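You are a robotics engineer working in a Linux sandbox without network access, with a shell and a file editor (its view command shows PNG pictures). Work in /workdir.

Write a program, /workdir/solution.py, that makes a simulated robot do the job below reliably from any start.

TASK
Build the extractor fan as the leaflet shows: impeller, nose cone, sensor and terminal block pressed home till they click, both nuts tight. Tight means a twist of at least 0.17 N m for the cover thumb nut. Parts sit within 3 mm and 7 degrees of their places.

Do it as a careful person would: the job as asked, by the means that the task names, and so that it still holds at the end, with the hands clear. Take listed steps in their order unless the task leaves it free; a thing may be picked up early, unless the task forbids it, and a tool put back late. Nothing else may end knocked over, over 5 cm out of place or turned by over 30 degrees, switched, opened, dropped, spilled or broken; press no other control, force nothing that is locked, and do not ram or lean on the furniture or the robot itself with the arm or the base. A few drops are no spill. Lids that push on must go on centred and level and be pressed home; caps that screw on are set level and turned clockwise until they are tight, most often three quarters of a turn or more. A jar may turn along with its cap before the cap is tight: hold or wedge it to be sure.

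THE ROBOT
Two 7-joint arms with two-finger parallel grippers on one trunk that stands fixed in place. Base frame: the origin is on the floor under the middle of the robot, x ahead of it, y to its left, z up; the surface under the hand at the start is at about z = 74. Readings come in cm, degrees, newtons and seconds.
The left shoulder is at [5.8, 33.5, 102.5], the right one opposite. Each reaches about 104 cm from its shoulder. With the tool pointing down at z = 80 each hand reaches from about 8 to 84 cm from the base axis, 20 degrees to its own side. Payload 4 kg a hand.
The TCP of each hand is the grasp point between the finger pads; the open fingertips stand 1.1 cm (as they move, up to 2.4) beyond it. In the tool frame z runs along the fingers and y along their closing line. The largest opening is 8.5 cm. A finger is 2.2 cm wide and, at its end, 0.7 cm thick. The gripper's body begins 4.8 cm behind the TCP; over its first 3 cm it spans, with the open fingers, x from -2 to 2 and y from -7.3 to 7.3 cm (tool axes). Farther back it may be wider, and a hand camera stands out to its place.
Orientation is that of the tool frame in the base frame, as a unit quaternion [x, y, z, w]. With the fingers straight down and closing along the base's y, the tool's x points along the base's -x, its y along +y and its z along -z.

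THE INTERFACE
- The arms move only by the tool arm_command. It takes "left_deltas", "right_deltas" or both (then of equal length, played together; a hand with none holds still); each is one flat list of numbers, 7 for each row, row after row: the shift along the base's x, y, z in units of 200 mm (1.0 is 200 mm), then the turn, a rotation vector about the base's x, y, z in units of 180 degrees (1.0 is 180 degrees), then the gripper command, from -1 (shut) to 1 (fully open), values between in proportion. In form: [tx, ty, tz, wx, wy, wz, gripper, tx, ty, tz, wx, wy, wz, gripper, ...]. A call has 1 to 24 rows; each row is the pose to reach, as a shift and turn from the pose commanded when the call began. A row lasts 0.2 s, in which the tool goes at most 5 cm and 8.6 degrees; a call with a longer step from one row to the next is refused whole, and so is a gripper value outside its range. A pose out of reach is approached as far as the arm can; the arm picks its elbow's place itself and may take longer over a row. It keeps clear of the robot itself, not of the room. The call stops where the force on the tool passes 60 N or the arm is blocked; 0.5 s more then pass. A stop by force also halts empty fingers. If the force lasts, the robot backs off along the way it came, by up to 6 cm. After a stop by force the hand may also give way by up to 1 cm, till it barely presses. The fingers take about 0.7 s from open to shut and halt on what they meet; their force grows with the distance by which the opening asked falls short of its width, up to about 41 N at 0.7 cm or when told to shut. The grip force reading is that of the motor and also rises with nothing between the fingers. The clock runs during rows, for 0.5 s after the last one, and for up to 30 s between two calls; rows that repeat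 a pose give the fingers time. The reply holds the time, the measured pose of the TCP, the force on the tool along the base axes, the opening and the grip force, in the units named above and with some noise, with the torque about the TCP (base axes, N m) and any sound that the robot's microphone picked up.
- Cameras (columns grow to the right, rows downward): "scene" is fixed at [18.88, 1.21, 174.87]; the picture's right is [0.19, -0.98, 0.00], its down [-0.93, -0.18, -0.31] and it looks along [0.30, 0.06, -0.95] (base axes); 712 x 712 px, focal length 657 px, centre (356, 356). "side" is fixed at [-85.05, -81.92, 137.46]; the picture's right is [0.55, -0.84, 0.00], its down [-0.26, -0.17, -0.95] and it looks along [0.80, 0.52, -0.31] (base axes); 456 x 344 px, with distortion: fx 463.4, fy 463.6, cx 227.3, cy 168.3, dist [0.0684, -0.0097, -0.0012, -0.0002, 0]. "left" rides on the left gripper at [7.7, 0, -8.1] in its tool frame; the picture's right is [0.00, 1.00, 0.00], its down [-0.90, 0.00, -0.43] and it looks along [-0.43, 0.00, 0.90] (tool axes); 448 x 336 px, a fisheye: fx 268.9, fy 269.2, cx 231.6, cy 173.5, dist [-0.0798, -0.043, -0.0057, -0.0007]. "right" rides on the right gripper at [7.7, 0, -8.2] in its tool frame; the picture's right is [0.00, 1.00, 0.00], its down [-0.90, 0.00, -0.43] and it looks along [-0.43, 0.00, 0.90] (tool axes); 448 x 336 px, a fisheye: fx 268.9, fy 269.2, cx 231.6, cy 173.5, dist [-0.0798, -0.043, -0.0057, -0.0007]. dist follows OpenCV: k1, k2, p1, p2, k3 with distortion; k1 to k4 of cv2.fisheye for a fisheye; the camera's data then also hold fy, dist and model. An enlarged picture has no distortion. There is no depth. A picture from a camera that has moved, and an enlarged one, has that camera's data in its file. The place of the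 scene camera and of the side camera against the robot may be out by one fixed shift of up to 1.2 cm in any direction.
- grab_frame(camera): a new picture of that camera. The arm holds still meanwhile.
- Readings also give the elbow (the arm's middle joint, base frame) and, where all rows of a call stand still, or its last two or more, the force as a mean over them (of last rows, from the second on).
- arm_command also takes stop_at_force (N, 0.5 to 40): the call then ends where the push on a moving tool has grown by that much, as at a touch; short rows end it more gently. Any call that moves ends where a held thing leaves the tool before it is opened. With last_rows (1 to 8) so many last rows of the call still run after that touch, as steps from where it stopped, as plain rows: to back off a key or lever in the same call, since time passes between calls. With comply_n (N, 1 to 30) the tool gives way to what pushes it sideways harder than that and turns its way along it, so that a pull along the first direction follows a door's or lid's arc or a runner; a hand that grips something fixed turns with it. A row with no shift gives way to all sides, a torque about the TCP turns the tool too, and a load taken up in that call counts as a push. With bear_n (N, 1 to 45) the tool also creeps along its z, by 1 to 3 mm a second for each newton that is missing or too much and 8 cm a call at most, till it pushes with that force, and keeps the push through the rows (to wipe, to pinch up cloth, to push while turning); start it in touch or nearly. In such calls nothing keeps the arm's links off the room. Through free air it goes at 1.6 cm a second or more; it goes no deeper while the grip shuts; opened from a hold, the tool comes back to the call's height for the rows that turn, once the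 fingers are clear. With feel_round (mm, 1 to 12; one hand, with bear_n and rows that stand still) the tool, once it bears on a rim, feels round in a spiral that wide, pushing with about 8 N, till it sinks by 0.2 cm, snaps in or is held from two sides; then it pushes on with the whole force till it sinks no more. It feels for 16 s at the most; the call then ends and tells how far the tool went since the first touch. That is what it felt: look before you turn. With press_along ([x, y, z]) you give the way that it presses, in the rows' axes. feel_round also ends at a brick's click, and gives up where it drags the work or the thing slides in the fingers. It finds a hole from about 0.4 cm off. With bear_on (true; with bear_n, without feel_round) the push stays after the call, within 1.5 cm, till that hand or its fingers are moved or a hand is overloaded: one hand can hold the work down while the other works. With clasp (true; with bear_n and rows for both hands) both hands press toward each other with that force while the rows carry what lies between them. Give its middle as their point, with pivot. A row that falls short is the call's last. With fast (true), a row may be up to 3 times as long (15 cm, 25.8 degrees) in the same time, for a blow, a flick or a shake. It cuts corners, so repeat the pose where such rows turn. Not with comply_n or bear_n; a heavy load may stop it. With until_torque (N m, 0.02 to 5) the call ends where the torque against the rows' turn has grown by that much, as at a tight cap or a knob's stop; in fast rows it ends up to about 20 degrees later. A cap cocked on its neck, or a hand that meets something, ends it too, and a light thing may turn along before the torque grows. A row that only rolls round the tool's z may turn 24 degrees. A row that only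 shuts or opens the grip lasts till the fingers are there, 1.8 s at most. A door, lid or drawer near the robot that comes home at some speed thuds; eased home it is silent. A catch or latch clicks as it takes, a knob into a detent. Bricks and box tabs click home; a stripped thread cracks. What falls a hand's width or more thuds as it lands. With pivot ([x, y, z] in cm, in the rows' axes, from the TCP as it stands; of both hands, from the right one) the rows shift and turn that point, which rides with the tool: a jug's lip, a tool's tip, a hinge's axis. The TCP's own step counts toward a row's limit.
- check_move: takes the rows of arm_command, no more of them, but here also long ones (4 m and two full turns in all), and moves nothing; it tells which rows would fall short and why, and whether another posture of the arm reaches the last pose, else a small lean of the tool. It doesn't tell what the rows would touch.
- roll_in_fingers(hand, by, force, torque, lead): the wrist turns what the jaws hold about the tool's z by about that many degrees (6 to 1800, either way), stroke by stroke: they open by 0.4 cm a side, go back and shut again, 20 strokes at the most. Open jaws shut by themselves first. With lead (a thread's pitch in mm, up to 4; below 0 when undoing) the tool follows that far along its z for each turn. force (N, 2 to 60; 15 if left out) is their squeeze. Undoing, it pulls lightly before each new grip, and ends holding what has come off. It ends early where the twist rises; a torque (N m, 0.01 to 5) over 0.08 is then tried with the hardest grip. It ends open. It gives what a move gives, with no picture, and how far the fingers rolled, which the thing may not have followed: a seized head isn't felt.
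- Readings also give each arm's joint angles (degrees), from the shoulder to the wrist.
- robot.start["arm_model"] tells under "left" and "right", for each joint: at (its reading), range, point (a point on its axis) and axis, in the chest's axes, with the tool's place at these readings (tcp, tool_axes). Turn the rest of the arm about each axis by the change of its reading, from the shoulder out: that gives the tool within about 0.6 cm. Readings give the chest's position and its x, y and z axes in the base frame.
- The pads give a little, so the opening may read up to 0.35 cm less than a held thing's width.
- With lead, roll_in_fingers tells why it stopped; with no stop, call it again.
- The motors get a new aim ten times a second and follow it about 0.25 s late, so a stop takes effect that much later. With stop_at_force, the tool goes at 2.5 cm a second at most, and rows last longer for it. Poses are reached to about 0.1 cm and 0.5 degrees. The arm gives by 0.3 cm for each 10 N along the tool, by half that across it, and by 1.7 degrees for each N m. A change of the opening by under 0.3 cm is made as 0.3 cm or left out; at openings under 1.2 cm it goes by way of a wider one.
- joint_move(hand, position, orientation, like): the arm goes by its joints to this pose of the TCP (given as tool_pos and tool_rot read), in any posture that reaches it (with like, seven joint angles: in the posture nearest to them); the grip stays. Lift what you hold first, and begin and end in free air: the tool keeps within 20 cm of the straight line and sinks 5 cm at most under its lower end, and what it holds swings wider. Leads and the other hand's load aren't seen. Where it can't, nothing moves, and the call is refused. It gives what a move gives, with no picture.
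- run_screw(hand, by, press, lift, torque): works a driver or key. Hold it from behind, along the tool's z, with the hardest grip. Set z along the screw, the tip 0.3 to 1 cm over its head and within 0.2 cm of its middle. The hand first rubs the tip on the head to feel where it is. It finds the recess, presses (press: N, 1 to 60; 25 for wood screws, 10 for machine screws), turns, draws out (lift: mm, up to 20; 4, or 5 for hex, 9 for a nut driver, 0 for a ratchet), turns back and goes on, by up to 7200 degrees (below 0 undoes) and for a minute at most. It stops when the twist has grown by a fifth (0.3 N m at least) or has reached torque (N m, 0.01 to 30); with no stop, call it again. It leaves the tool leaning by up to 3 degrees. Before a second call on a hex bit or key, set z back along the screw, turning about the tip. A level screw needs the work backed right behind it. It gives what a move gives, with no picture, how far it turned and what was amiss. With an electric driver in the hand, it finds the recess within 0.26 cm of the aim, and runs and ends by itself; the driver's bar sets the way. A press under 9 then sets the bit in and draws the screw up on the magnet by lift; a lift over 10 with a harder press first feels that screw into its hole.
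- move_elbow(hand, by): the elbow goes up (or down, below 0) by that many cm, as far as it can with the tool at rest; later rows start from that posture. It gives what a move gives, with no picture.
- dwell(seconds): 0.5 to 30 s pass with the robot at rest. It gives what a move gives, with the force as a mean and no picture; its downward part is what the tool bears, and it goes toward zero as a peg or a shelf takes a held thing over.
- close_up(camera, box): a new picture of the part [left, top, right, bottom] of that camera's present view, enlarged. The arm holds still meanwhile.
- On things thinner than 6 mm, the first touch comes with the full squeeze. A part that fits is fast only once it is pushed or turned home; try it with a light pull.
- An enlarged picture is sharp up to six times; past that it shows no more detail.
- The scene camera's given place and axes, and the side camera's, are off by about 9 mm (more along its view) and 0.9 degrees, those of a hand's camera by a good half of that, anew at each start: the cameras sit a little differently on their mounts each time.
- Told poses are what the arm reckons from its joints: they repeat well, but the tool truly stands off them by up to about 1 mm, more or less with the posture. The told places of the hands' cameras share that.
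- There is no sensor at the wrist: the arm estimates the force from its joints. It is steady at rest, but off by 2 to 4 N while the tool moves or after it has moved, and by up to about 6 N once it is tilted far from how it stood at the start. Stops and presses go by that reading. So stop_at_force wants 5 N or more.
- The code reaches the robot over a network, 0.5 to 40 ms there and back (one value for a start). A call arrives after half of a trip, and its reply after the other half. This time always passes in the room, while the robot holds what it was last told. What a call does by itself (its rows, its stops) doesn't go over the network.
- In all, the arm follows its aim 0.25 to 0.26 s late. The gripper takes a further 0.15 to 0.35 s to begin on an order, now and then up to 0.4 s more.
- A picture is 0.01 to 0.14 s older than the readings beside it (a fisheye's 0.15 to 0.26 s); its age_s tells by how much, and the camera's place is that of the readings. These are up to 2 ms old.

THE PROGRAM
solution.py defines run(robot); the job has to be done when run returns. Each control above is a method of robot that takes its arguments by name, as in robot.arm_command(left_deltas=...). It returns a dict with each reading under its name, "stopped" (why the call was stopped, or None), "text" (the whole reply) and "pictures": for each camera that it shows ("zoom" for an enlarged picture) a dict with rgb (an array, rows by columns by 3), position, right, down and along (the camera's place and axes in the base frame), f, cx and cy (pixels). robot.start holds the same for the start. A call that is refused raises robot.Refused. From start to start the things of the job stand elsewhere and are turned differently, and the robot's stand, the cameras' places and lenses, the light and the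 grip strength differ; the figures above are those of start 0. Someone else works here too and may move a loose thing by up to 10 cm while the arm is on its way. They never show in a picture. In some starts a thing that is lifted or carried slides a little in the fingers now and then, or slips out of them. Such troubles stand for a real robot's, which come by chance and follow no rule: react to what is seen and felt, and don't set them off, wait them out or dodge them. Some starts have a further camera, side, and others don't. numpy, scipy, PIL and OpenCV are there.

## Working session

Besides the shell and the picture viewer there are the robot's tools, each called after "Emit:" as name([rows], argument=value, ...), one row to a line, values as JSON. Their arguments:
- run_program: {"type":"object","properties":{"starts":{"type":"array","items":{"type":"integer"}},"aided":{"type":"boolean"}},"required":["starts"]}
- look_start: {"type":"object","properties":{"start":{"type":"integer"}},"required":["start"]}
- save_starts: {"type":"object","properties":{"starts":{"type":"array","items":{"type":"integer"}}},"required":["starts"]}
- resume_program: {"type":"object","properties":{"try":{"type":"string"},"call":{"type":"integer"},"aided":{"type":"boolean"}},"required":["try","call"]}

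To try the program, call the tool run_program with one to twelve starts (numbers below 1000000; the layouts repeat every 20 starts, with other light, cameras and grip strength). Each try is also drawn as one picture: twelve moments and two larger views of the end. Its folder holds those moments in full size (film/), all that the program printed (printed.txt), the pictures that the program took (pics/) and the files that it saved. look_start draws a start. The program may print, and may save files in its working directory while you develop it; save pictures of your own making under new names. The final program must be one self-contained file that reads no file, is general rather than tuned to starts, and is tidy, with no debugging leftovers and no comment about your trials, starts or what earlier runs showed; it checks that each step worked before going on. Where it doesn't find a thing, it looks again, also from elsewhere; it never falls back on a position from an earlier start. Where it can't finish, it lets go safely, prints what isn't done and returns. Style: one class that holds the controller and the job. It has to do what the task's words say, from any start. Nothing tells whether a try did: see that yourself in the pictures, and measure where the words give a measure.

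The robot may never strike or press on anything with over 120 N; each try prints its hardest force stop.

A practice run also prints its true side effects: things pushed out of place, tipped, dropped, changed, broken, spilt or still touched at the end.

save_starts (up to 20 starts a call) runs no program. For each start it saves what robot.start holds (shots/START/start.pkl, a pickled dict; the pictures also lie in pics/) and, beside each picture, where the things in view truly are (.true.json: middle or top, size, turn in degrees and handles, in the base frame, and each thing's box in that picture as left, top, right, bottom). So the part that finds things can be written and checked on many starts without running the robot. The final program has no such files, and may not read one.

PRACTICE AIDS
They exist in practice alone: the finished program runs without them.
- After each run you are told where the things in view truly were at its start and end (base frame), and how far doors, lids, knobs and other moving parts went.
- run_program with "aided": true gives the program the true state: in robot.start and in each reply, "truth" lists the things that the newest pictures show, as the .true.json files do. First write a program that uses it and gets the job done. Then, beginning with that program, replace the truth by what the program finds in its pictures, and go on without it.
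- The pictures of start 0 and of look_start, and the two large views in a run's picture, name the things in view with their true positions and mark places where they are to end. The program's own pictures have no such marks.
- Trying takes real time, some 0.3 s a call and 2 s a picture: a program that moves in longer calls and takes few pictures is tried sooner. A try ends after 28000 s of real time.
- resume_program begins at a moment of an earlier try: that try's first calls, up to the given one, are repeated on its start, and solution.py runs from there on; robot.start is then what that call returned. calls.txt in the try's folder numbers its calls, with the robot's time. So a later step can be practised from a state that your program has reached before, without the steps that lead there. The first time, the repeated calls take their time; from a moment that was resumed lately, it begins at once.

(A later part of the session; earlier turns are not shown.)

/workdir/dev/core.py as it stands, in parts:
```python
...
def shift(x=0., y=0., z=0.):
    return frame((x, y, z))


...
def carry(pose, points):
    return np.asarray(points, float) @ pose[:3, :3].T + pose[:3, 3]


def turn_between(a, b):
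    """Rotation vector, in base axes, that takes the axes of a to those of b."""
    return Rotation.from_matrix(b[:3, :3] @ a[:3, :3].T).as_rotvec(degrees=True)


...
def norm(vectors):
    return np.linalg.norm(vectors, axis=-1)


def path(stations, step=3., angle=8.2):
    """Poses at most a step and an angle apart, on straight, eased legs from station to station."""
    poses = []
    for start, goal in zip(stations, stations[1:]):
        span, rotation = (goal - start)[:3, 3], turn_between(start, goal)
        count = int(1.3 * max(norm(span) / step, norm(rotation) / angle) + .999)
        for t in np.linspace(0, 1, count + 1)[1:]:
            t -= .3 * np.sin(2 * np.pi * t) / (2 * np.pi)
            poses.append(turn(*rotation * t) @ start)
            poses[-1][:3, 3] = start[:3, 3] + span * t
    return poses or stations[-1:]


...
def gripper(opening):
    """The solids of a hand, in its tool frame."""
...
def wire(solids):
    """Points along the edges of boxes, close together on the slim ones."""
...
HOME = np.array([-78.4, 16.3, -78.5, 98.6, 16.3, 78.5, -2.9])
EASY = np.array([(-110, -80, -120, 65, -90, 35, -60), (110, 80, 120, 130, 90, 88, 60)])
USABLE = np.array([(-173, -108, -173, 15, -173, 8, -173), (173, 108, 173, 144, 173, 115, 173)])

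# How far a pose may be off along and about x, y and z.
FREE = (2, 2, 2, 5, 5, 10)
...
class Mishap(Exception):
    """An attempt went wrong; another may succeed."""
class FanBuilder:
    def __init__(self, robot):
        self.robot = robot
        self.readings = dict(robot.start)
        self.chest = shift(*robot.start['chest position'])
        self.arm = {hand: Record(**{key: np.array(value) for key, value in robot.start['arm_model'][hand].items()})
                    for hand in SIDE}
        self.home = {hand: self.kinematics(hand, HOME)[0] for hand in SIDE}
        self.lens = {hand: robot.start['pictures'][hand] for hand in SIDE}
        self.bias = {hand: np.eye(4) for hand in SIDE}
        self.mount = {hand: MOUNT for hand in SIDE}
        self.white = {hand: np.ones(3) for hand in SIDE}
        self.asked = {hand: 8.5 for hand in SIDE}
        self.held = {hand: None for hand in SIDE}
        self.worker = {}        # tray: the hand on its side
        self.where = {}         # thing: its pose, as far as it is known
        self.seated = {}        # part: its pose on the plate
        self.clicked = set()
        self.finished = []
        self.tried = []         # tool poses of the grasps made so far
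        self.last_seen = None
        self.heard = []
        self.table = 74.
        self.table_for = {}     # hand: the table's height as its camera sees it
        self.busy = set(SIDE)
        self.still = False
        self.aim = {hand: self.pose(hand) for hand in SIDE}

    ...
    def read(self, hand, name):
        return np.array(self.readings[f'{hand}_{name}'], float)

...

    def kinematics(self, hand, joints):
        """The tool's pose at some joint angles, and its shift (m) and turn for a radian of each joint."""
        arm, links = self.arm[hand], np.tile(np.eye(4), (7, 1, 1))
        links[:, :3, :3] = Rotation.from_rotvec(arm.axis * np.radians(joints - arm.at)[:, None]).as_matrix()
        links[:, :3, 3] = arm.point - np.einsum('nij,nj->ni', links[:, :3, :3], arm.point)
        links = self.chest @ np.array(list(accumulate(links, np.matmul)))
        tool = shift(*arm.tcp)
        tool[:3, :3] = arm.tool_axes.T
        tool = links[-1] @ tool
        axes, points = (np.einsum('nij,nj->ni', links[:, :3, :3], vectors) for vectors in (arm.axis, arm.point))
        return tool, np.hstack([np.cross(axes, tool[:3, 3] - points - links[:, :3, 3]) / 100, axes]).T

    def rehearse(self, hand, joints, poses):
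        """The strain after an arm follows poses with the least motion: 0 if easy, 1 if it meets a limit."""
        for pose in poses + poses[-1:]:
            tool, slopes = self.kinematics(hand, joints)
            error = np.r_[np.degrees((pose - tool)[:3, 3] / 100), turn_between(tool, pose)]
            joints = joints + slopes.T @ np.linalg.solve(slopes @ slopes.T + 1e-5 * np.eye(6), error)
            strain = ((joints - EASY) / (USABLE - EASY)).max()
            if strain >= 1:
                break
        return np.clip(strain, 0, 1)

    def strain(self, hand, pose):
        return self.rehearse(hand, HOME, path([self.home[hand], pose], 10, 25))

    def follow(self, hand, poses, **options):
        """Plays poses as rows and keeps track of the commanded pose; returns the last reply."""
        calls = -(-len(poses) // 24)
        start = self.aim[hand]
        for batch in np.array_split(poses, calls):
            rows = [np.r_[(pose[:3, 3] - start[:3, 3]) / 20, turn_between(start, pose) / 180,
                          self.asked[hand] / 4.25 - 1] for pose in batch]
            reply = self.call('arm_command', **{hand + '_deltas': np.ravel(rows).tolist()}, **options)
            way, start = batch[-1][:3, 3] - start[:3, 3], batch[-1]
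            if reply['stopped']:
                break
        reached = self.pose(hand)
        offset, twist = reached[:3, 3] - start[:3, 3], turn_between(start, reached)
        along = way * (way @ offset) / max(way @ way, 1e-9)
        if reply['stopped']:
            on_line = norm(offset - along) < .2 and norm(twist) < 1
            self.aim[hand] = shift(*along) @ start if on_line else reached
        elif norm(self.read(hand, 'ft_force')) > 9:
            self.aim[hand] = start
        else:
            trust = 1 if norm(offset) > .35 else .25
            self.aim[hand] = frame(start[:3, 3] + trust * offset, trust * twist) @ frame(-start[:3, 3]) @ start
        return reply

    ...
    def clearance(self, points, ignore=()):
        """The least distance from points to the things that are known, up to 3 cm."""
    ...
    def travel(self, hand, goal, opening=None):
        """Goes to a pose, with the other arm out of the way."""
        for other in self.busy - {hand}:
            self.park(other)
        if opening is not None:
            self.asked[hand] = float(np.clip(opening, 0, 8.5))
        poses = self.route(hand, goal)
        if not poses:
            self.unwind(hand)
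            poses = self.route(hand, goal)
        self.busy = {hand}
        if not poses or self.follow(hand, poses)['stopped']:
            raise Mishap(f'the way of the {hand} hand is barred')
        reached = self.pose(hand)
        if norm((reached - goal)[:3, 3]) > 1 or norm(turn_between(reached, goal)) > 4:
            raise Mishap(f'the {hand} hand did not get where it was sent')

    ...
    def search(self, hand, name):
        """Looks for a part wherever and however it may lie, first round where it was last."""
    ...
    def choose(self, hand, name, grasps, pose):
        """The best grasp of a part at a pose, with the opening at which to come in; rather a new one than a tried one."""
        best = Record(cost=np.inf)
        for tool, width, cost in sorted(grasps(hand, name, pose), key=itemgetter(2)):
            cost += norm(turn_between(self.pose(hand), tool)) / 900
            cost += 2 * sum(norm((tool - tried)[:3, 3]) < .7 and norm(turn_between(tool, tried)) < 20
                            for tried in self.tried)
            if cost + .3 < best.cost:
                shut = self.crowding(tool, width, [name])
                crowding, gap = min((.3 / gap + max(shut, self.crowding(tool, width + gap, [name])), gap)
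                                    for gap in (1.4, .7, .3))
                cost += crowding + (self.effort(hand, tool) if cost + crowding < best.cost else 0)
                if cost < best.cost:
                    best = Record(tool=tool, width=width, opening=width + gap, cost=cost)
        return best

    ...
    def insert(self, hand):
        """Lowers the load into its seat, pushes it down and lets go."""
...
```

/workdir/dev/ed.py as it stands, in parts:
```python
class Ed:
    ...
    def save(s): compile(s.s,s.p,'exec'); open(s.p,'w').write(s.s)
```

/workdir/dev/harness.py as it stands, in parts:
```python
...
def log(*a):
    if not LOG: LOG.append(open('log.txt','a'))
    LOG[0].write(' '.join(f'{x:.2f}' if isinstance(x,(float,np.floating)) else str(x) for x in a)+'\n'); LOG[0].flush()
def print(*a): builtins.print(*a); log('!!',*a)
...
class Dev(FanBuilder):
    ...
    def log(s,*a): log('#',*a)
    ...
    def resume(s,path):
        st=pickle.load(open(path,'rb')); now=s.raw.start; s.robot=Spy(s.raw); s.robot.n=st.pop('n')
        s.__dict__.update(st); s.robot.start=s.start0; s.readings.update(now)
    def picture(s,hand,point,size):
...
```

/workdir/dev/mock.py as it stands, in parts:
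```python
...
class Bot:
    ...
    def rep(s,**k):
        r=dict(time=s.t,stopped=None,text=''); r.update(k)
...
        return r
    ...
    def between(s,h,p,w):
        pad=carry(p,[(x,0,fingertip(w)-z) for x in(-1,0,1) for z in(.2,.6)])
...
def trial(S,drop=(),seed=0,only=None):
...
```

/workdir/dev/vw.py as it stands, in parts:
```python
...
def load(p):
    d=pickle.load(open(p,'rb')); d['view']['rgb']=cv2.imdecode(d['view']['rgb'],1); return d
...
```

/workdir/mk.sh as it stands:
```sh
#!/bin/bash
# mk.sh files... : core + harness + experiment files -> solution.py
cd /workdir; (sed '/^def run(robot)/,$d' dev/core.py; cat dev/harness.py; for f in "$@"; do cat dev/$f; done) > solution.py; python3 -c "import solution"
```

View /tmp/sides.png

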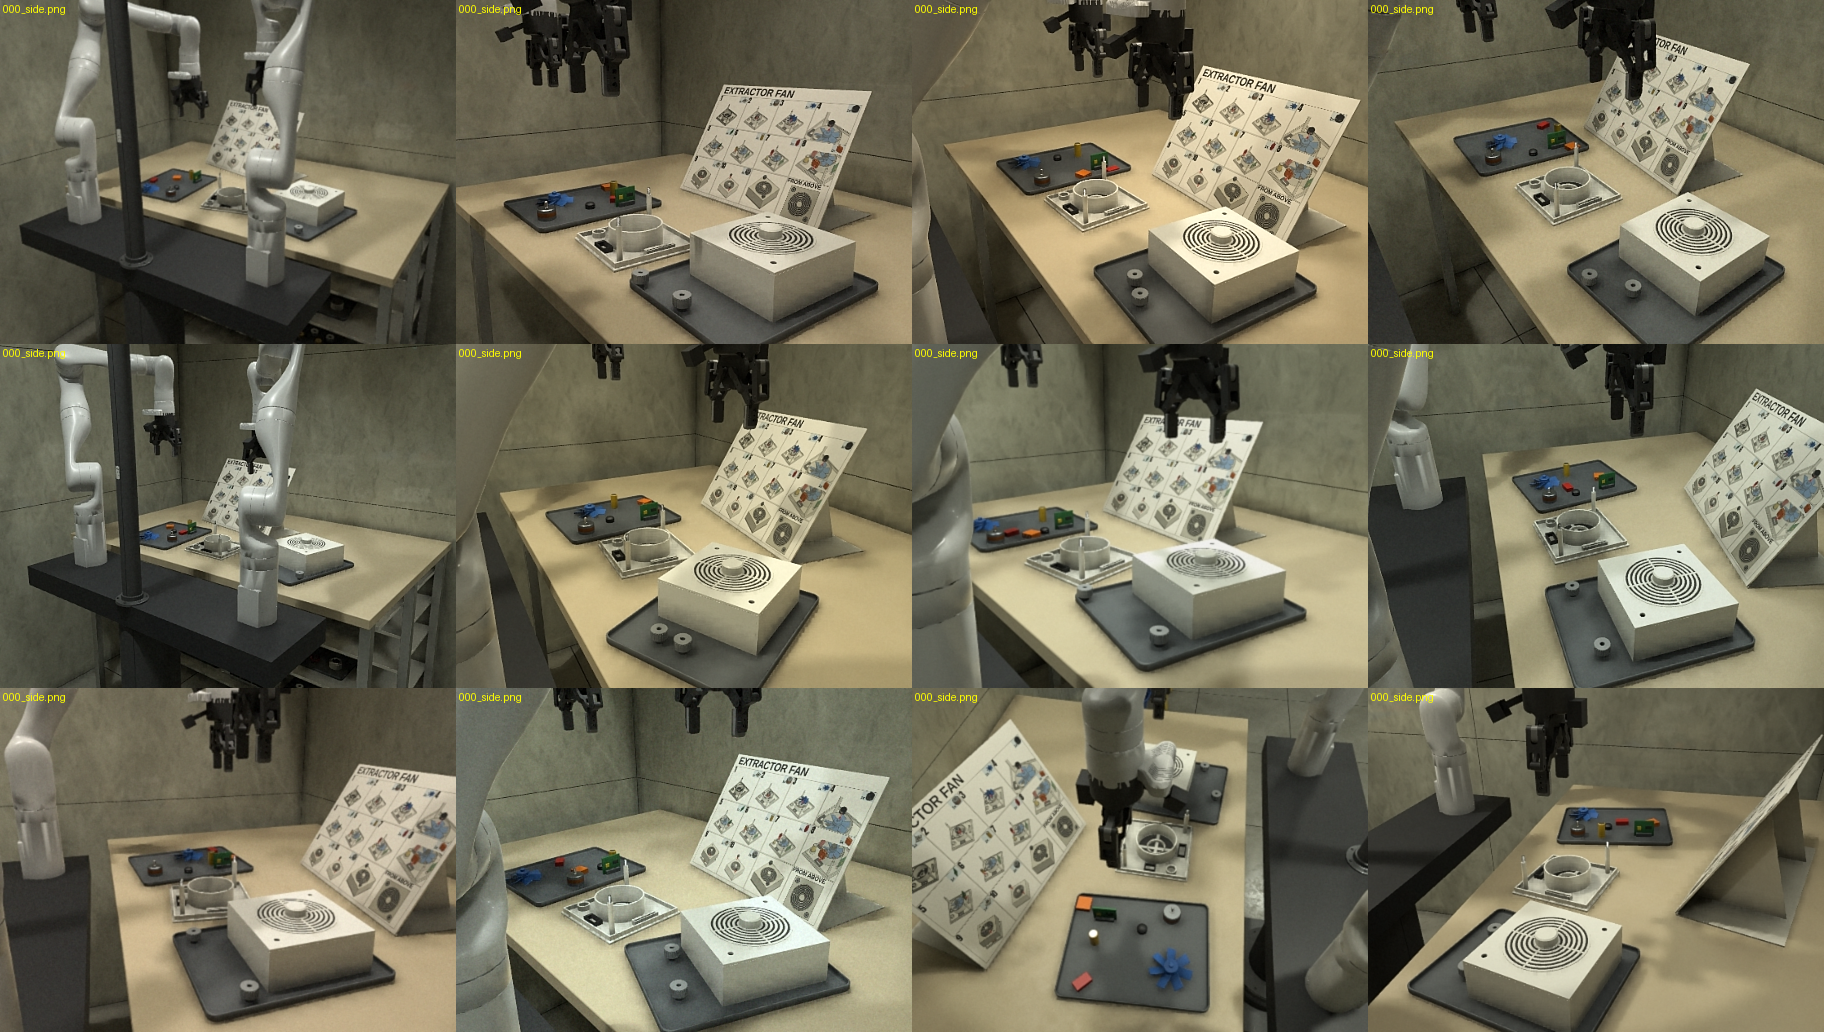

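View /tmp/sides2.png

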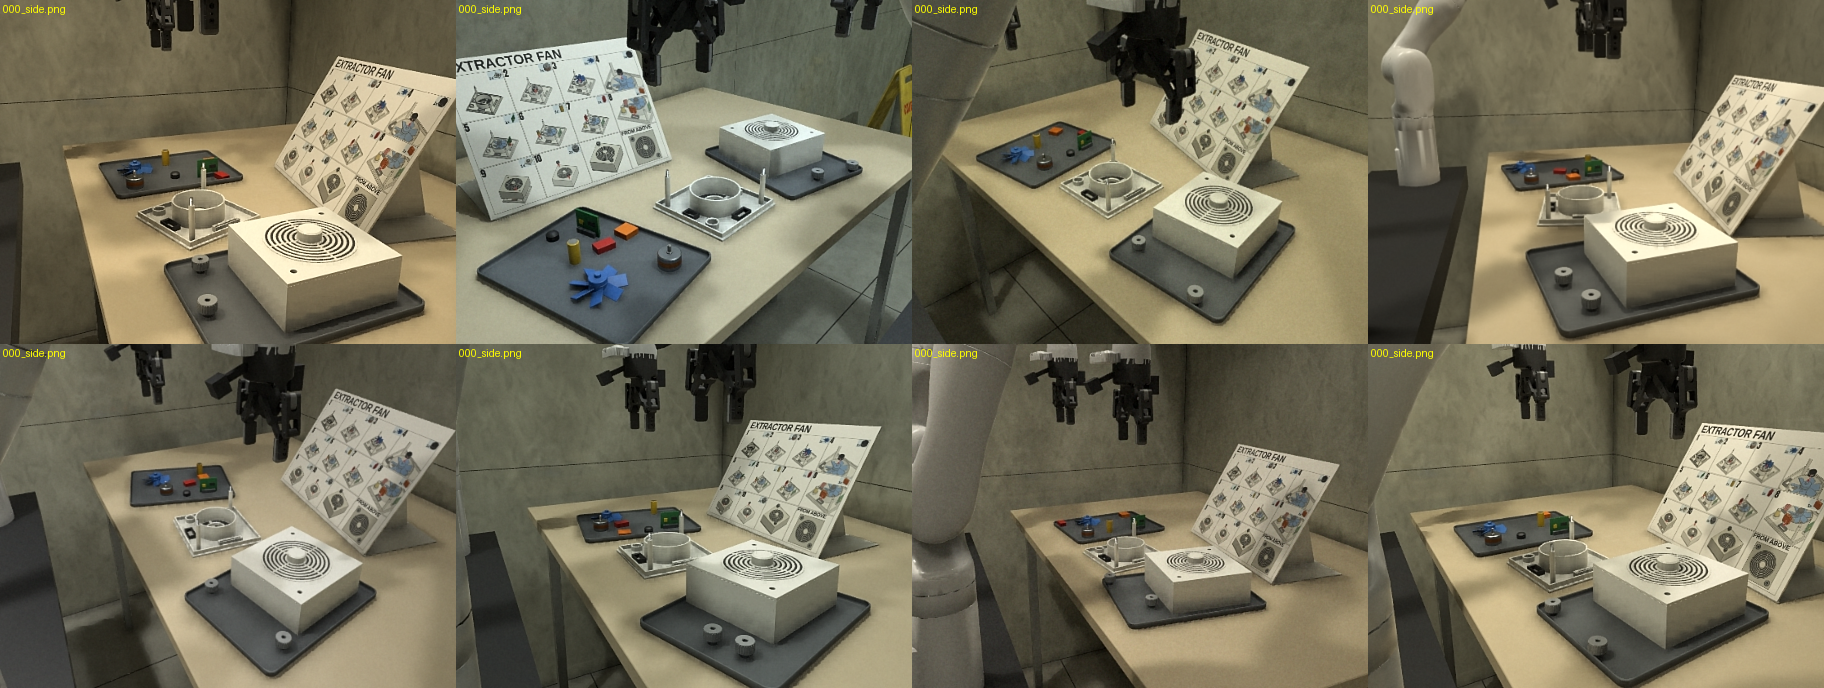

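```bash
cd /workdir; cat dev/kin.py; cat > /tmp/elb.py <<'E'
import sys,re,pickle,ast,glob,numpy as np
sys.path.insert(0,'dev')
from core import *
np.set_printoptions(precision=1,suppress=True,linewidth=200)
def pts(arm,q):
    arm=Record(**{k:np.array(v) for k,v in arm.items()})
    links=np.tile(np.eye(4),(7,1,1))
    links[:, :3, :3] = Rotation.from_rotvec(arm.axis * np.radians(q - arm.at)[:, None]).as_matrix()
    links[:, :3, 3] = arm.point - np.einsum('nij,nj->ni', links[:, :3, :3], arm.point)
    links = shift(0,0,102.48) @ np.array(list(accumulate(links, np.matmul)))
    return np.einsum('nij,nj->ni', links[:, :3, :3], arm.point)+links[:,:3,3]
for run in sorted(glob.glob('runs/02[2-6]*')):
    st=int(run.split('start')[1]); s=pickle.load(open(f'shots/{st%20}/start.pkl','rb'))
    mx={'left':[],'right':[]}
    try: L=open(run+'/log.txt').read().split('\n')
    except: continue
    for l in L:
        m=re.search(r"q=(\[[^]]*\])",l)
        if not m: continue
        h='left' if 'left' in l[:60] else 'right'
        P=pts(s['arm_model'][h],np.array(ast.literal_eval(m[1])))
        mx[h].append(P[3])
        if 'leant' in l: print(run,l[:4],h,'elbow',P[3],'wrist',P[5],re.search('up to \d+ N',l)[0])
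    for h in mx:
        a=np.array(mx[h])
        if len(a): print(run,h,'elbow range',a.min(0),a.max(0))
s=pickle.load(open('shots/0/start.pkl','rb'))
print(pts(s['arm_model']['left'],HOME))
for i in range(20):
    s=pickle.load(open(f'shots/{i}/start.pkl','rb')); print(i,s['left_elbow'],s['right_elbow'],np.round(s['pictures']['side']['position']))
E
python3 /tmp/elb.py 2>&1 | grep -v Warn
```

```text
import sys,pickle,re; sys.path[:0]=['/workdir/dev']
from core import *
def fk(start,hand,q):
    m=start['arm_model'][hand]; T=np.eye(4); pts=[]; axes=[]
    for a,p,ax,x in zip(m['at'],m['point'],m['axis'],q):
        pts.append(carry(T,p)); axes.append(T[:3,:3]@ax); T=T@shift(*p)@turn(*np.array(ax)/norm(ax)*(x-a))@shift(*-np.array(p))
    t=shift(*m['tcp']); t[:3,:3]=Rotation.from_matrix(np.array(m['tool_axes']).T).as_matrix(); C=shift(*start['chest position'])
    return C@T@t,carry(C,pts),np.array(axes)
if __name__=='__main__':
    run,S=sys.argv[1],int(sys.argv[2]); st=pickle.load(open(f'/workdir/shots/{S%20}/start.pkl','rb')); b=FanBuilder(Record(start=st)); last=None
    for l in open(f'/workdir/runs/{run}_start{S}/log.txt'):
        m=re.search(r'q=(\[[^]]*\])',l)
        if not m: continue
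        h='left' if 'left' in l[:60] else 'right'; q=np.array(eval(m[1]))
        if last is not None and np.abs(q-last).max()<12: continue
        last=q; T,P,A=fk(st,h,q); w=T[:3,3]-WRIST*T[:3,2]; s=b.shoulder(h); d=(w-s)/norm(w-s); e=P[3]-s; up=np.cross(d,np.cross((0,0,1),d)); up/=norm(up); sd=np.cross(up,d)*SIDE[h]
        print(l.split()[0],h[0],q.round().astype(int),'swivel %.0f'%np.degrees(np.arctan2(e@sd,e@up)),'canon',np.round(b.posture(h,T)),'tilt %.0f'%np.degrees(np.arccos(-T[2,2])))
  if 'leant' in l: print(run,l[:4],h,'elbow',P[3],'wrist',P[5],re.search('up to \d+ N',l)[0])
runs/022_start4 left elbow range [ 3.2 23.2 78.1] [ 41.8  74.4 144.3]
runs/022_start4 right elbow range [  5.5 -34.5 126.3] [ 27.9  -3.4 144.5]
runs/025_start2 left elbow range [  7.1  11.4 116.6] [ 44.9  52.5 144.5]
runs/025_start2 right elbow range [  6.  -45.  128.3] [ 39.3 -19.7 144.6]
runs/025_start9 left elbow range [  2.9  -1.6 118.8] [ 43.4  51.2 144.4]
runs/025_start9 right elbow range [  0.9 -48.1 129.5] [ 36.8  -8.7 144.5]
runs/026_start10 left elbow range [  4.9  -6.8 112.8] [ 46.4  62.2 143.4]
runs/026_start10 right elbow range [  5.4 -50.  125. ] [ 40.4  -4.7 144.6]
runs/026_start2 313  left elbow [ 32.2  61.  119.8] wrist [ 43.3  33.5 109.5] up to 22 N
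runs/026_start2 378  left elbow [ 30.   60.7 123.1] wrist [ 42.3  35.9 108.3] up to 30 N
runs/026_start2 424  left elbow [ 30.5  60.8 122.5] wrist [ 42.3  34.7 109.4] up to 82 N
runs/026_start2 486  left elbow [ 32.3  61.9 118.1] wrist [ 43.9  34.3 108.4] up to 130 N
runs/026_start2 487  left elbow [ 42.8  30.7 122.7] wrist [ 55.9   7.8 105.6] up to 26 N
runs/026_start2 522  left elbow [ 31.1  60.9 121.5] wrist [ 44.   36.  107.3] up to 26 N
runs/026_start2 left elbow range [ -4.3   4.  117.4] [ 45.1  61.9 144.6]
runs/026_start2 right elbow range [  5.9 -45.  128.1] [ 39.4 -19.7 144.6]
runs/026_start6 286  left elbow [ 24.   65.7 122.1] wrist [ 39.2  42.6 107.1] up to 43 N
runs/026_start6 329  left elbow [ 23.6  65.9 122. ] wrist [ 38.6  44.3 104.8] up to 89 N
runs/026_start6 378  left elbow [ 23.5  65.6 122.5] wrist [ 37.4  45.2 103. ] up to 33 N
runs/026_start6 417  left elbow [ 23.9  65.9 121.8] wrist [ 37.1  46.1 101.2] up to 127 N
runs/026_start6 469  left elbow [ 27.4  65.7 118.2] wrist [37.  47.  94.7] up to 95 N
runs/026_start6 505  left elbow [ 27.2  65.6 118.6] wrist [37.1 47.1 95.1] up to 89 N
runs/026_start6 left elbow range [  1.    0.5 117.8] [ 44.5  65.9 144.6]
runs/026_start6 right elbow range [  1.6 -48.9 130.6] [ 37.3 -18.3 144.4]
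[[  6.   33.   89.6]
 [  5.5  33.1 102.5]
 [  6.   39.  122.7]
 [  7.2  44.2 143. ]
 [ 27.6  42.5 139.1]
 [ 38.   42.  137. ]
 [ 38.   42.  120.2]]
0 [26.3, 43.31, 137.9] [19.68, -30.99, 142.19] [-85. -82. 137.]
1 [26.19, 30.4, 139.3] [17.29, -23.18, 141.8] [  8. -56. 106.]
2 [30.08, 30.1, 136.9] [24.2, -45.08, 138.51] [  7. -82. 120.]
3 [18.51, 31.71, 142.6] [23.7, -43.5, 139.2] [ 12. -74. 126.]
4 [16.89, 52.5, 138.19] [22.5, -28.01, 140.9] [-82. -92. 128.]
5 [27.8, 52.48, 132.7] [28.29, -34.1, 138.2] [  9. -73. 113.]
6 [14.99, 33.78, 143.61] [23.49, -48.88, 137.3] [ -2. -75. 108.]
7 [17.7, 49.81, 139.19] [22.11, -31.0, 141.29] [ 22. -69. 124.]
8 [24.09, 37.69, 140.21] [19.31, -34.02, 142.39] [ 20. -75. 110.]
9 [20.89, 28.4, 141.51] [19.91, -46.0, 140.0] [ -4. -77. 116.]
10 [19.29, 39.2, 141.89] [21.8, -27.62, 141.1] [ 37.  67. 151.]
11 [15.9, 34.7, 143.3] [28.71, -32.99, 137.91] [ 76. -79. 124.]
12 [19.32, 34.8, 142.4] [18.41, -41.4, 141.81] [ 21. -78. 112.]
13 [18.69, 49.6, 139.09] [15.5, -24.7, 142.59] [  4.  73. 120.]
14 [21.2, 34.82, 141.71] [26.08, -43.3, 138.01] [ 11. -62. 125.]
15 [25.39, 46.9, 137.21] [20.71, -31.49, 141.9] [ 28. -81. 108.]
16 [21.59, 44.39, 139.9] [26.39, -36.51, 139.09] [ 19. -68. 125.]
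17 [20.52, 36.41, 141.79] [21.0, -33.19, 141.8] [ 11. -67. 107.]
18 [11.93, 34.91, 144.1] [20.8, -30.8, 141.79] [  5. -99. 118.]
19 [20.8, 43.09, 140.6] [28.89, -32.69, 137.79] [  9. -68. 108.]
```

```bash
cd /workdir; cat > /tmp/corner.py <<'E'
import pickle,numpy as np,cv2
C={2:(32,146),3:(27,121),5:(43,148),7:(115,110),8:(108,152),11:(205,98),12:(64,146),15:(120,154),16:(84,117),17:(72,164),18:(99,167),19:(31,167)}
F={2:(172,344),3:(190,344),5:(128,344),7:(156,344),8:(131,344),11:(0,290),12:(128,344),15:(92,344),16:(208,344),17:(236,344),18:(228,344),19:(140,344)}
def ray(p,uv):
    K=np.array([[p['f'],0,p['cx']],[0,p.get('fy',p['f']),p['cy']],[0,0,1]])
    x=cv2.undistortPoints(np.array([[uv]],float),K,np.array(p.get('dist',[0,0,0,0,0])))[0,0]
    d=x[0]*np.array(p['right'])+x[1]*np.array(p['down'])+np.array(p['along']); o=np.array(p['position'])
    return o+d*(74-o[2])/d[2]
for i in C:
    p=pickle.load(open(f'shots/{i}/start.pkl','rb'))['pictures']['side']
    c,f=ray(p,C[i]),ray(p,F[i]); d=(c-f)/np.linalg.norm(c-f)
    print(i,c[:2].round(),'front edge az',np.degrees(np.arctan2(d[1],d[0])).round(),'left edge y at x=25',((c@d-25*d[0]-74*d[2])/d[1]).round())
E
python3 /tmp/corner.py
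```

```text
2 [26. 56.] front edge az 90.0 left edge y at x=25 56.0
3 [32. 63.] front edge az 90.0 left edge y at x=25 63.0
5 [24. 69.] front edge az 88.0 left edge y at x=25 69.0
7 [22. 65.] front edge az 90.0 left edge y at x=25 65.0
8 [22. 63.] front edge az 90.0 left edge y at x=25 63.0
11 [32. 66.] front edge az 88.0 left edge y at x=25 66.0
12 [25. 59.] front edge az 91.0 left edge y at x=25 59.0
15 [23. 66.] front edge az 89.0 left edge y at x=25 66.0
16 [34. 70.] front edge az 90.0 left edge y at x=25 70.0
17 [27. 70.] front edge az 93.0 left edge y at x=25 70.0
18 [32. 69.] front edge az 89.0 left edge y at x=25 69.0
19 [20. 69.] front edge az 91.0 left edge y at x=25 69.0
```

```bash
cd /workdir; cat dev/mock.py; cat dev/ed.py; cat dev/mk2.py; wc -l /tmp/mdrop.txt; grep -v ' ok |' /tmp/mdrop.txt | cut -c1-330; pgrep -af mock
```

```text
"""kinematic mock: mock.py S [part-to-drop|- [seed]] ; vision = truth"""
import sys,pickle,builtins; sys.path[:0]=['/workdir/dev']
import core; from core import *
from off import world
from kin2 import track,fk
def same(a,b): return SHAPES[a] is SHAPES[b]
class Bot:
    class Refused(Exception): pass
    def __init__(s,S,drop,seed):
        s.start=pickle.load(open(f'/workdir/shots/{S}/start.pkl','rb')); s.W=world(S); s.T=s.W.where; s.rng=np.random.default_rng(seed); s.drop=list(drop); s.notes=[]
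        for n in('sensor','terminal block'):
            for _ in range(2000):
                p=turned(n,s.T[n],(0,0,s.rng.uniform(0,360)))
                if s.W.clearance(hull(n,p),[n])>-.03: break
            s.T[n]=p
        s.q={h:np.array(s.start[h+'_joint angles']) for h in SIDE}; s.cmd={h:s.W.pose(h) for h in SIDE}; s.pos=dict(s.cmd); s.w={h:8.5 for h in SIDE}; s.F={h:0. for h in SIDE}; s.hold={h:None for h in SIDE}; s.t=0; s.snapped=set(); s.tight=set(); s.order=[]; s.rows=0
    def rep(s,**k):
        r=dict(time=s.t,stopped=None,text=''); r.update(k)
        for h in SIDE: r.update({h+'_tool_pos':s.pos[h][:3,3].copy(),h+'_tool_rot':Rotation.from_matrix(s.pos[h][:3,:3]).as_quat(),h+'_ft_force':(0,0,s.F[h]),h+'_opening':s.w[h],h+'_joint angles':s.q[h]})
        return r
    def dwell(s,seconds): s.t+=seconds; return s.rep()
    def joint_move(s,hand,position,orientation,like):
        s.q[hand]=np.array(like); s.cmd[hand]=s.pos[hand]=s.W.home[hand]; s.t+=8
        if s.t>20: s.notes.append(f'unwind{s.t:.0f}')
        return s.rep()
    def over_seat(s,n,p):
        for m in STEPS:
            seat=s.T['plate']@STEPS[m].seat
            if same(m,n) and norm((p-seat)[:2,3])<.3 and p[2,2]>.99: return seat[2,3]+(.6 if SHAPES[n] is NUT else 0)
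    def between(s,h,p,w):
        pad=carry(p,[(x,0,fingertip(w)-z) for x in(-1,0,1) for z in(.2,.6)])
        n=min(STEPS,key=lambda n:(round(distance(carry(inv(s.T[n]),pad),SHAPES[n].solids),1),-s.T[n][2,3])); return n if distance(carry(inv(s.T[n]),pad),SHAPES[n].solids)<.6 else None
    def arm_command(s,left_deltas=None,right_deltas=None,stop_at_force=None):
        h='left' if left_deltas else 'right'; R=np.reshape(left_deltas or right_deltas,(-1,7)); assert len(R)<=24
        c0=s.cmd[h]; P=[frame(c0[:3,3]+20*r[:3],180*r[3:6])@shift(*-c0[:3,3])@c0 for r in R]
        for a,b in zip([c0]+P,P):
            if norm((a-b)[:3,3])>5 or norm(turn_between(a,b))>8.6: raise s.Refused('step too long')
        s.t+=.5; heard=None; w=(R[0,6]+1)*4.25
        if w>.5 and s.hold[h]:
            n=s.hold[h][0]; s.hold[h]=None; z=s.over_seat(n,s.T[n])
            if z is None: s.T[n]=settled(n,s.T[n],s.W.floor(middle(n,s.T[n])))
            else: s.T[n]=level(s.T[n],z); s.order.append(n); s.W.seated.update({n:0} if n=='cover' else {})
        if w<.5 and not s.hold[h] and s.w[h]>.5 and len(R)==1 and norm(R[0,:3])<1e-6 and (n:=s.between(h,s.pos[h],s.w[h])):
            g=inv(s.pos[h])@s.T[n]; s.hold[h]=(n,g); s.rows=0; s.when=s.rng.integers(4,26)
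            s.w[h]=np.ptp(hull(n,g)[:,1]) if n not in('cover','impeller') else STEPS[n].grips[0][1]
        elif not s.hold[h]: s.w[h]=w
        f0=s.F[h]
        for p in P:
            s.t+=.2; s.cmd[h]=p; up=0; n=None
            if s.hold[h]:
                n,g=s.hold[h]; q=p@g; z=s.over_seat(n,q); up=max(0,z-q[2,3] if z else s.W.floor(middle(n,q))-hull(n,q)[:,2].min())
            elif s.w[h]==0:
                tip=carry(p,(0,0,fingertip(0))); L=[(hull(m,s.T[m])[:,2].max(),m) for m in STEPS if norm(tip[:2]-middle(m,s.T[m])[:2])<1]
                if L: z,n=max(L); up=max(0,z-tip[2])
                if L and up>.1 and n not in s.order: s.T[n]=shift(*(p-s.pos[h])[:2,3])@s.T[n]; s.notes.append('drag')
            s.pos[h]=shift(z=up)@p; s.F[h]=15*up
            if s.hold[h]: s.T[n]=s.pos[h]@g; s.rows+=1
            if n and STEPS[n].clicks and s.F[h]>{'impeller':44,'nose cone':12,'sensor':25,'terminal block':35}[n] and n not in s.snapped: s.snapped.add(n); heard='snap'
            s.q[h]=track(s.start,h,s.q[h],p,its=2); got=fk(s.start,h,s.q[h])[0]
            if norm((got-p)[:3,3])>.3 or norm(turn_between(got,p))>1 or s.q[h][5]<5: s.notes.append(f'joint{s.t:.0f}')
            pts=carry(s.pos[h],wire(gripper(s.w[h]))); ig=[n] if n else []
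            c=s.W.clearance(pts,ig+['motor']*('impeller' in s.order))
            if c<-.02 or pts[:,2].min()<74: s.notes.append(f'hit{s.t:.0f}:{c:.2f}:'+min(s.T,key=lambda m:s.W.clearance(pts,[o for o in s.T if o!=m])))
            if s.hold[h] and s.drop and s.drop[0]==n and s.rows>=s.when:
                s.drop.pop(0); s.hold[h]=None; s.w[h]=0; c=middle(n,s.T[n]); ways=rests(n)+[grounded(n,turn(x=180))]*STEPS[n].flat
                if n=='timer board': ways=ways[1:]
                if n=='motor': ways=ways[:2]
                for k in range(2000):
                    xy=c+s.rng.normal(0,1.5+k/100,3); q=turn(z=s.rng.uniform(0,360))@ways[s.rng.integers(len(ways))]; q=shift(*(xy-middle(n,q))[:2],s.W.floor(xy))@q
                    if s.W.clearance(np.vstack([hull(n,q),middle(n,q)]),[n])>.02 and all(distance(carry(inv(q),hull(o,s.T[o])),SHAPES[n].bulk)>0 for o in s.T if o!=n): break
                s.T[n]=q; s.notes.append(f'DROP {n} up={q[2,2]:.0f} floor={s.W.floor(xy)-74:.1f} {carry(inv(s.T["plate"]),xy)[:2].round(1)}'); s.cmd[h]=s.pos[h]; return s.rep(stopped='left the tool')
            if s.F[h]>(f0+stop_at_force if stop_at_force else 60):
                s.cmd[h]=s.pos[h]; s.F[h]=0
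                if not stop_at_force: s.notes.append('FORCE')
                return s.rep(stopped='force',heard=heard)
        return s.rep(heard=heard)
    def roll_in_fingers(s,hand,by,force,torque,lead):
        n=s.between(hand,s.pos[hand],2.5); z=74+7.29; new=s.T[n][2,3]-by/3600; s.T[n]=level(s.T[n],max(new,z)); s.t+=10
        if new<z and torque>.2: s.tight.add(n)
        return s.rep(stopped='the twist rose' if new<z else None)
class M(FanBuilder):
    def picture(s,hand,point,size):
        if not s.still: s.call('dwell',seconds=.5)
        l=carry(inv(s.pose(hand)@MOUNT),point)
        if abs(l[0]/l[2])>1 or abs(l[1]/l[2])>.7: s.robot.notes.append(f'offview{s.robot.t:.0f}')
        return Record(hand=hand,tool=s.pose(hand))
    def calibrate(s,hand): s.find_plate(hand); s.table_for[hand]=74.
    def scan(s,view,name,rest,centre,reach,count=1,fine=False):
        T=s.robot.T; L=[]
        for n in T:
            if same(n,name) and (np.abs((middle(n,T[n])-centre)[:2])<reach).all() and abs(abs(T[n][2,2])-abs(rest[2,2]))<.3:
                p=T[n]
                if n in STEPS and STEPS[n].marked and abs(p[2,2])<.5 and s.robot.rng.random()<.5 and not fine: p=turned(n,p,(0,0,180))
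                if n in STEPS and STEPS[n].marked and abs(p[2,2])>.5 and p[2,2]*rest[2,2]<0: p=turned(n,p,180*p[:3,0])
                if n in STEPS and STEPS[n].marked and fine and p[:3,2]@rest[:3,2]<0: p=turned(n,p,180*p[:3,0])
                L.append((1.,p))
        return L+[(.2,shift(*centre-middle(name,rest)*(1,1,0))@rest)]
    def fit(s,views,name,guess,spread=None,window=.3,axes=None,calibrate=False):
        T=s.robot.T; L=[]
        for n in T:
            if same(n,name) and norm(middle(n,T[n])-middle(n,guess))<.9:
                P=[T[n]]+([turned(n,T[n],a*T[n][:3,0]) for a in((90,180,270) if n=='terminal block' else(180,))] if n in STEPS and STEPS[n].marked else [])
                for p in P:
                    if p[:3,2]@guess[:3,2]>.93:
                        q=p@turn(z=azimuth((inv(p)@guess)[:,0])) if SHAPES[n].period<180 else max((p,p@turn(z=180)),key=lambda q:q[:,0]@guess[:,0])
                        return q,.9
        return guess,.2
    def marks(s,view,name,pose):
        t=s.camera(view)[:3,3]-carry(pose,(0,0,SHAPES[name].height))
        return None if pose[:3,2]@t/norm(t)<.25 else .5*(pose[:3,2]@s.robot.T[name][:3,2]>.9)
def trial(S,drop=(),seed=0,only=None):
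    b=Bot(S,drop,seed); out=[]; core.print=lambda *a:out.append(' '.join(map(str,a))); m=M(b)
    if only:
        m.prepare(); m.prepare=lambda:0; names=list(STEPS); k=names.index(only)
        for n in names[:k]: b.T[n]=b.T['plate']@STEPS[n].seat; m.seated[n]=STEPS[n].seat; m.finished.append(n); b.order.append(n); m.clicked.add(n)
        if k>7: b.W.seated['cover']=0
        m.note_plate(m.where['plate']); inst=m.install
        class Done(Exception): pass
        def install(n):
            if n!=only: raise Done
            inst(n)
        m.install=install
        try: m.build()
        except Done: out.append('ok')
    else: m.build()
    return f'{S}/{seed} t={b.t:.0f} '+' '.join(out).replace('Trouble: the ','')[:110]+' | '+' '.join([x for x in dict.fromkeys(b.notes) if x[:5] not in('joint','unwin')][:4])
if __name__=='__main__':
    a=sys.argv[1:]
    for S in eval(a[0]):
        if len(a)>1:
            for n in a[1].split(','): builtins.print(trial(S%20,[n],S,n),flush=True)
        else: builtins.print(trial(S%20,(),S),flush=True)
class Ed:
    def __init__(s,p='/workdir/dev/core.py'): s.p=p; s.s=open(p).read()
    def rep(s,a,b,many=False):
        assert s.s.count(a)>=1 if many else s.s.count(a)==1,(a,s.s.count(a)); s.s=s.s.replace(a,b)
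    def between(s,a,b,new):
        i=s.s.index(a); j=s.s.index(b,i); s.s=s.s[:i]+new+s.s[j:]
    def save(s): compile(s.s,s.p,'exec'); open(s.p,'w').write(s.s)
import sys; sys.path[:0]=['/workdir/dev']
from mock import *
for a in sys.argv[1:]:
    S,n=a.split(':'); S=int(S); builtins.print(trial(S%20,[n] if n[0]!='-' else [],S,n.strip('-')),flush=True)
126 /tmp/mdrop.txt
17/37 t=990 nose cone left the fingers. nose cone does not stand up. nose cone does not stand up. nose cone does not stand | DROP nose cone up=1 floor=0.5 [ 1.8 -2.9] hit73:-0.50:impeller hit73:-0.39:impeller hit74:-0.49:impeller
```

```bash
cd /workdir; pkill -f dev/mock.py
cat > /tmp/e.py <<'E'
import sys; sys.path.insert(0,'/workdir/dev')
from ed import Ed
e=Ed()
e.rep('''USABLE = np.array([(-173, -108, -173, 15, -173, 8, -173), (173, 108, 173, 144, 173, 115, 173)])
''','''USABLE = np.array([(-173, -108, -173, 15, -173, 8, -173), (173, 108, 173, 144, 173, 115, 173)])
ELBOW_ROOM = 55         # a wall may stand beside the table: no joint goes farther to the side
''')
e.between('    def kinematics(self','    def follow(self','''    def kinematics(self, hand, joints):
        """The tool's pose at some joint angles, and the axes and places of the joints."""
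        arm, links = self.arm[hand], np.tile(np.eye(4), (7, 1, 1))
        links[:, :3, :3] = Rotation.from_rotvec(arm.axis * np.radians(joints - arm.at)[:, None]).as_matrix()
        links[:, :3, 3] = arm.point - np.einsum('nij,nj->ni', links[:, :3, :3], arm.point)
        links = self.chest @ np.array(list(accumulate(links, np.matmul)))
        tool = shift(*arm.tcp)
        tool[:3, :3] = arm.tool_axes.T
        axes, points = (np.einsum('nij,nj->ni', links[:, :3, :3], vectors) for vectors in (arm.axis, arm.point))
        return links[-1] @ tool, axes, points + links[:, :3, 3]

    def rehearse(self, hand, joints, poses, room=ELBOW_ROOM):
        """The strain after an arm follows poses with the least motion: 0 if easy, 1 if it meets a limit."""
        for pose in poses + 2 * poses[-1:]:
            tool, axes, points = self.kinematics(hand, joints)
            strain = ((joints - EASY) / (USABLE - EASY)).max()
            if pose is not poses[0] and (strain >= 1 or np.abs(points[:, 1]).max() > room):
                return 1
            slopes = np.hstack([np.cross(axes, tool[:3, 3] - points) / 100, axes]).T
            error = np.r_[np.degrees((pose - tool)[:3, 3] / 100), turn_between(tool, pose)]
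            joints = joints + slopes.T @ np.linalg.solve(slopes @ slopes.T + 1e-5 * np.eye(6), error)
        return np.clip(strain, 0, 1)

    def strain(self, hand, pose):
        if any(alike(pose, barred, 5) for barred in self.barred):
            return 1
        return self.rehearse(hand, HOME, path([self.home[hand], pose], 10, 25), ELBOW_ROOM - 3)

''')
e.rep('''def path(stations''','''def alike(a, b, reach):
    return norm((a - b)[:3, 3]) < reach and norm(turn_between(a, b)) < 20


def path(stations''')
e.rep('''            cost += 2 * sum(norm((tool - tried)[:3, 3]) < .7 and norm(turn_between(tool, tried)) < 20
                            for tried in self.tried)
''','''            cost += 2 * sum(alike(tool, tried, .7) for tried in self.tried)
''')
e.rep('''        self.last_seen = None
''','''        self.barred = []        # tool poses on the way to which the arm was blocked
        self.last_seen = None
''')
e.rep('''        if not poses or self.follow(hand, poses)['stopped']:
            raise Mishap(f'the way of the {hand} hand is barred')
''','''        stopped = self.follow(hand, poses)['stopped'] if poses else 'no way'
        if stopped:
            self.barred += [goal] * ('blocked' in stopped)
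            raise Mishap(f'the way of the {hand} hand is barred')
''')
e.save()
e=Ed('/workdir/dev/mock.py')
e.rep("got=fk(s.start,h,s.q[h])[0]","got,J,_=fk(s.start,h,s.q[h]); s.ymax=max(s.ymax,np.abs(J[:,1]).max()) if s.t>20 else 0")
e.rep("s.rows=0\n    def rep","s.rows=0; s.ymax=0\n    def rep")
e.rep("f'{S}/{seed} t={b.t:.0f} '","f'{S}/{seed} t={b.t:.0f} y={b.ymax:.0f} unw={sum(x[:3]==\"unw\" for x in b.notes)} '")
e.save()
E
python3 /tmp/e.py; export OMP_NUM_THREADS=1; (timeout 560 python3 dev/mock.py "range(0,20,2)" > /tmp/m0.txt 2>&1 &  timeout 560 python3 dev/mock.py "range(1,20,2)" > /tmp/m1.txt 2>&1; wait); cat /tmp/m0.txt /tmp/m1.txt
```

```text
0/0 t=590 y=51 unw=1 The fan is built. | 
2/2 t=560 y=51 unw=0 The fan is built. | 
4/4 t=592 y=55 unw=1 The fan is built. | 
6/6 t=591 y=51 unw=2 The fan is built. | 
8/8 t=597 y=55 unw=2 The fan is built. | 
10/10 t=575 y=53 unw=2 The fan is built. | 
12/12 t=574 y=53 unw=0 The fan is built. | 
14/14 t=568 y=51 unw=0 The fan is built. | 
16/16 t=561 y=53 unw=0 The fan is built. | 
18/18 t=563 y=52 unw=0 The fan is built. | 
1/1 t=579 y=53 unw=0 The fan is built. | 
3/3 t=521 y=52 unw=0 The fan is built. | 
5/5 t=581 y=50 unw=1 The fan is built. | 
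7/7 t=553 y=52 unw=1 The fan is built. | 
9/9 t=555 y=54 unw=4 The fan is built. | 
11/11 t=540 y=54 unw=1 The fan is built. | 
13/13 t=606 y=55 unw=0 The fan is built. | 
15/15 t=562 y=50 unw=1 The fan is built. | 
17/17 t=583 y=51 unw=0 The fan is built. | 
19/19 t=554 y=47 unw=0 The fan is built. | 
```

```bash
cd /workdir; cat > /tmp/e.py <<'E'
import sys; sys.path.insert(0,'/workdir/dev')
from ed import Ed
e=Ed()
e.rep("if pose is not poses[0] and (strain >= 1 or np.abs(points[:, 1]).max() > room):","if strain >= 1 or np.abs(points[:, 1]).max() > room:")
e.save()
e=Ed('/workdir/dev/mock.py')
e.rep("        s.q[hand]=np.array(like);","""        for t in np.linspace(0,1,12):
            T,J,_=fk(s.start,hand,s.q[hand]*(1-t)+t*np.array(like)); pts=carry(T,wire(gripper(8.5))); s.uy=max(s.uy,np.abs(J[:,1]).max(),np.abs(pts[:,1]).max()-5)
            if s.W.clearance(pts)<2: s.notes.append(f'UNWHIT{s.t:.0f}')
        s.q[hand]=np.array(like);""")
e.rep("s.ymax=0\n","s.ymax=0; s.uy=0\n")
e.rep("y={b.ymax:.0f} ","y={b.ymax:.0f}/{b.uy:.0f} ")
e.save()
E
python3 /tmp/e.py; export OMP_NUM_THREADS=1; (timeout 560 python3 dev/mock.py "range(20,60,2)" > /tmp/m0.txt 2>&1 &  timeout 560 python3 dev/mock.py "range(21,60,2)" > /tmp/m1.txt 2>&1; wait); cat /tmp/m0.txt /tmp/m1.txt
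```

```text
0/20 t=582 y=51/48 unw=2 The fan is built. | 
2/22 t=565 y=51/47 unw=0 The fan is built. | 
4/24 t=600 y=55/53 unw=2 The fan is built. | 
6/26 t=520 y=51/49 unw=0 The fan is built. | 
8/28 t=587 y=55/45 unw=2 The fan is built. | 
10/30 t=576 y=51/48 unw=1 The fan is built. | 
12/32 t=568 y=53/45 unw=0 The fan is built. | 
14/34 t=546 y=51/47 unw=0 The fan is built. | 
16/36 t=544 y=52/48 unw=1 The fan is built. | 
18/38 t=576 y=52/44 unw=0 The fan is built. | drag
0/40 t=568 y=53/47 unw=1 The fan is built. | 
2/42 t=558 y=51/47 unw=0 The fan is built. | 
1/21 t=580 y=52/53 unw=0 The fan is built. | 
3/23 t=555 y=52/46 unw=0 The fan is built. | 
5/25 t=566 y=49/56 unw=2 The fan is built. | UNWHIT195
7/27 t=608 y=53/50 unw=3 The fan is built. | 
9/29 t=540 y=51/47 unw=2 The fan is built. | 
11/31 t=589 y=54/46 unw=0 The fan is built. | 
13/33 t=572 y=54/50 unw=0 The fan is built. | 
15/35 t=533 y=50/49 unw=1 The fan is built. | 
17/37 t=583 y=52/44 unw=0 The fan is built. | 
19/39 t=537 y=50/48 unw=1 The fan is built. | 
1/41 t=584 y=53/53 unw=0 The fan is built. | 
3/43 t=569 y=53/46 unw=0 The fan is built. | 
```

```bash
cd /workdir; pkill -f dev/mock.py; cat > /tmp/u.py <<'E'
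import sys; sys.path[:0]=['/workdir/dev']
from mock import *
import mock
old=Bot.joint_move
def jm(s,hand,position,orientation,like):
    if s.t>20:
        print(round(s.t),hand,s.q[hand].round(),s.hold[hand] and s.hold[hand][0])
        for t in np.linspace(0,1,6):
            T,J,_=fk(s.start,hand,s.q[hand]*(1-t)+t*np.array(like)); pts=carry(T,wire(gripper(8.5)))
            print('  ',T[:3,3].round(),round(s.W.clearance(pts),1),min(s.T,key=lambda m:s.W.clearance(pts,[o for o in s.T if o!=m])))
    return old(s,hand,position,orientation,like)
Bot.joint_move=jm
builtins.print(trial(5,(),25))
E
OMP_NUM_THREADS=1 python3 /tmp/u.py; grep -n "def rehearse" -A14 dev/core.py
```

```text
195 left [  1.  42. -55.  80.  57.  96.  48.] sensor
   [ 54.  22. 100.] 3.0 plate
   [ 52.  29. 102.] 3.0 plate
   [ 48.  34. 103.] 3.0 plate
   [ 45.  38. 105.] 3.0 plate
   [ 41.  41. 106.] 3.0 plate
   [ 38.  42. 106.] 3.0 plate
356 left [-149.   -8. -123.   99.   -7.   77.   27.] None
   [ 38.  42. 106.] 3.0 plate
   [ 37.  42. 108.] 3.0 plate
   [ 37.  42. 109.] 3.0 plate
   [ 37.  42. 109.] 3.0 plate
   [ 37.  42. 108.] 3.0 plate
   [ 38.  42. 106.] 3.0 plate
5/25 t=566 y=49/56 unw=2 The fan is built. | UNWHIT195
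472:    def rehearse(self, hand, joints, poses, room=ELBOW_ROOM):
473-        """The strain after an arm follows poses with the least motion: 0 if easy, 1 if it meets a limit."""
474-        for pose in poses + 2 * poses[-1:]:
475-            tool, axes, points = self.kinematics(hand, joints)
476-            strain = ((joints - EASY) / (USABLE - EASY)).max()
477-            if strain >= 1 or np.abs(points[:, 1]).max() > room:
478-                return 1
479-            slopes = np.hstack([np.cross(axes, tool[:3, 3] - points) / 100, axes]).T
480-            error = np.r_[np.degrees((pose - tool)[:3, 3] / 100), turn_between(tool, pose)]
481-            joints = joints + slopes.T @ np.linalg.solve(slopes @ slopes.T + 1e-5 * np.eye(6), error)
482-        return np.clip(strain, 0, 1)
483-
484-    def strain(self, hand, pose):
485-        if any(alike(pose, barred, 5) for barred in self.barred):
486-            return 1
```

```bash
cd /workdir; grep -h "MARK install terminal" runs/026_start2/log.txt runs/026_start6/log.txt | head -20 | cut -c1-80; sed -i 's/s.__dict__.update(st); s.robot.start/s.barred=[]; s.__dict__.update(st); s.robot.start/' dev/harness.py; echo "def run(robot): main(robot,'/workdir/runs/026_start6/mark_250.pkl')" > dev/r1.py; ./mk.sh r1.py
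```

```text
# MARK install terminal block 277 t 492.80 cpu 95.50
# MARK install terminal block 324 t 584.70 cpu 115.20
# MARK install terminal block 345 t 627.30 cpu 132.05
# MARK install terminal block 389 t 718.80 cpu 152.77
# MARK install terminal block 435 t 821.60 cpu 174.85
# MARK install terminal block 497 t 949.60 cpu 204.18
# MARK install terminal block 250 t 444.20 cpu 81.96
# MARK install terminal block 297 t 538.90 cpu 100.52
# MARK install terminal block 340 t 628.10 cpu 121.08
# MARK install terminal block 389 t 721.40 cpu 145.81
# MARK install terminal block 428 t 800.10 cpu 166.42
# MARK install terminal block 480 t 904.00 cpu 192.52
```

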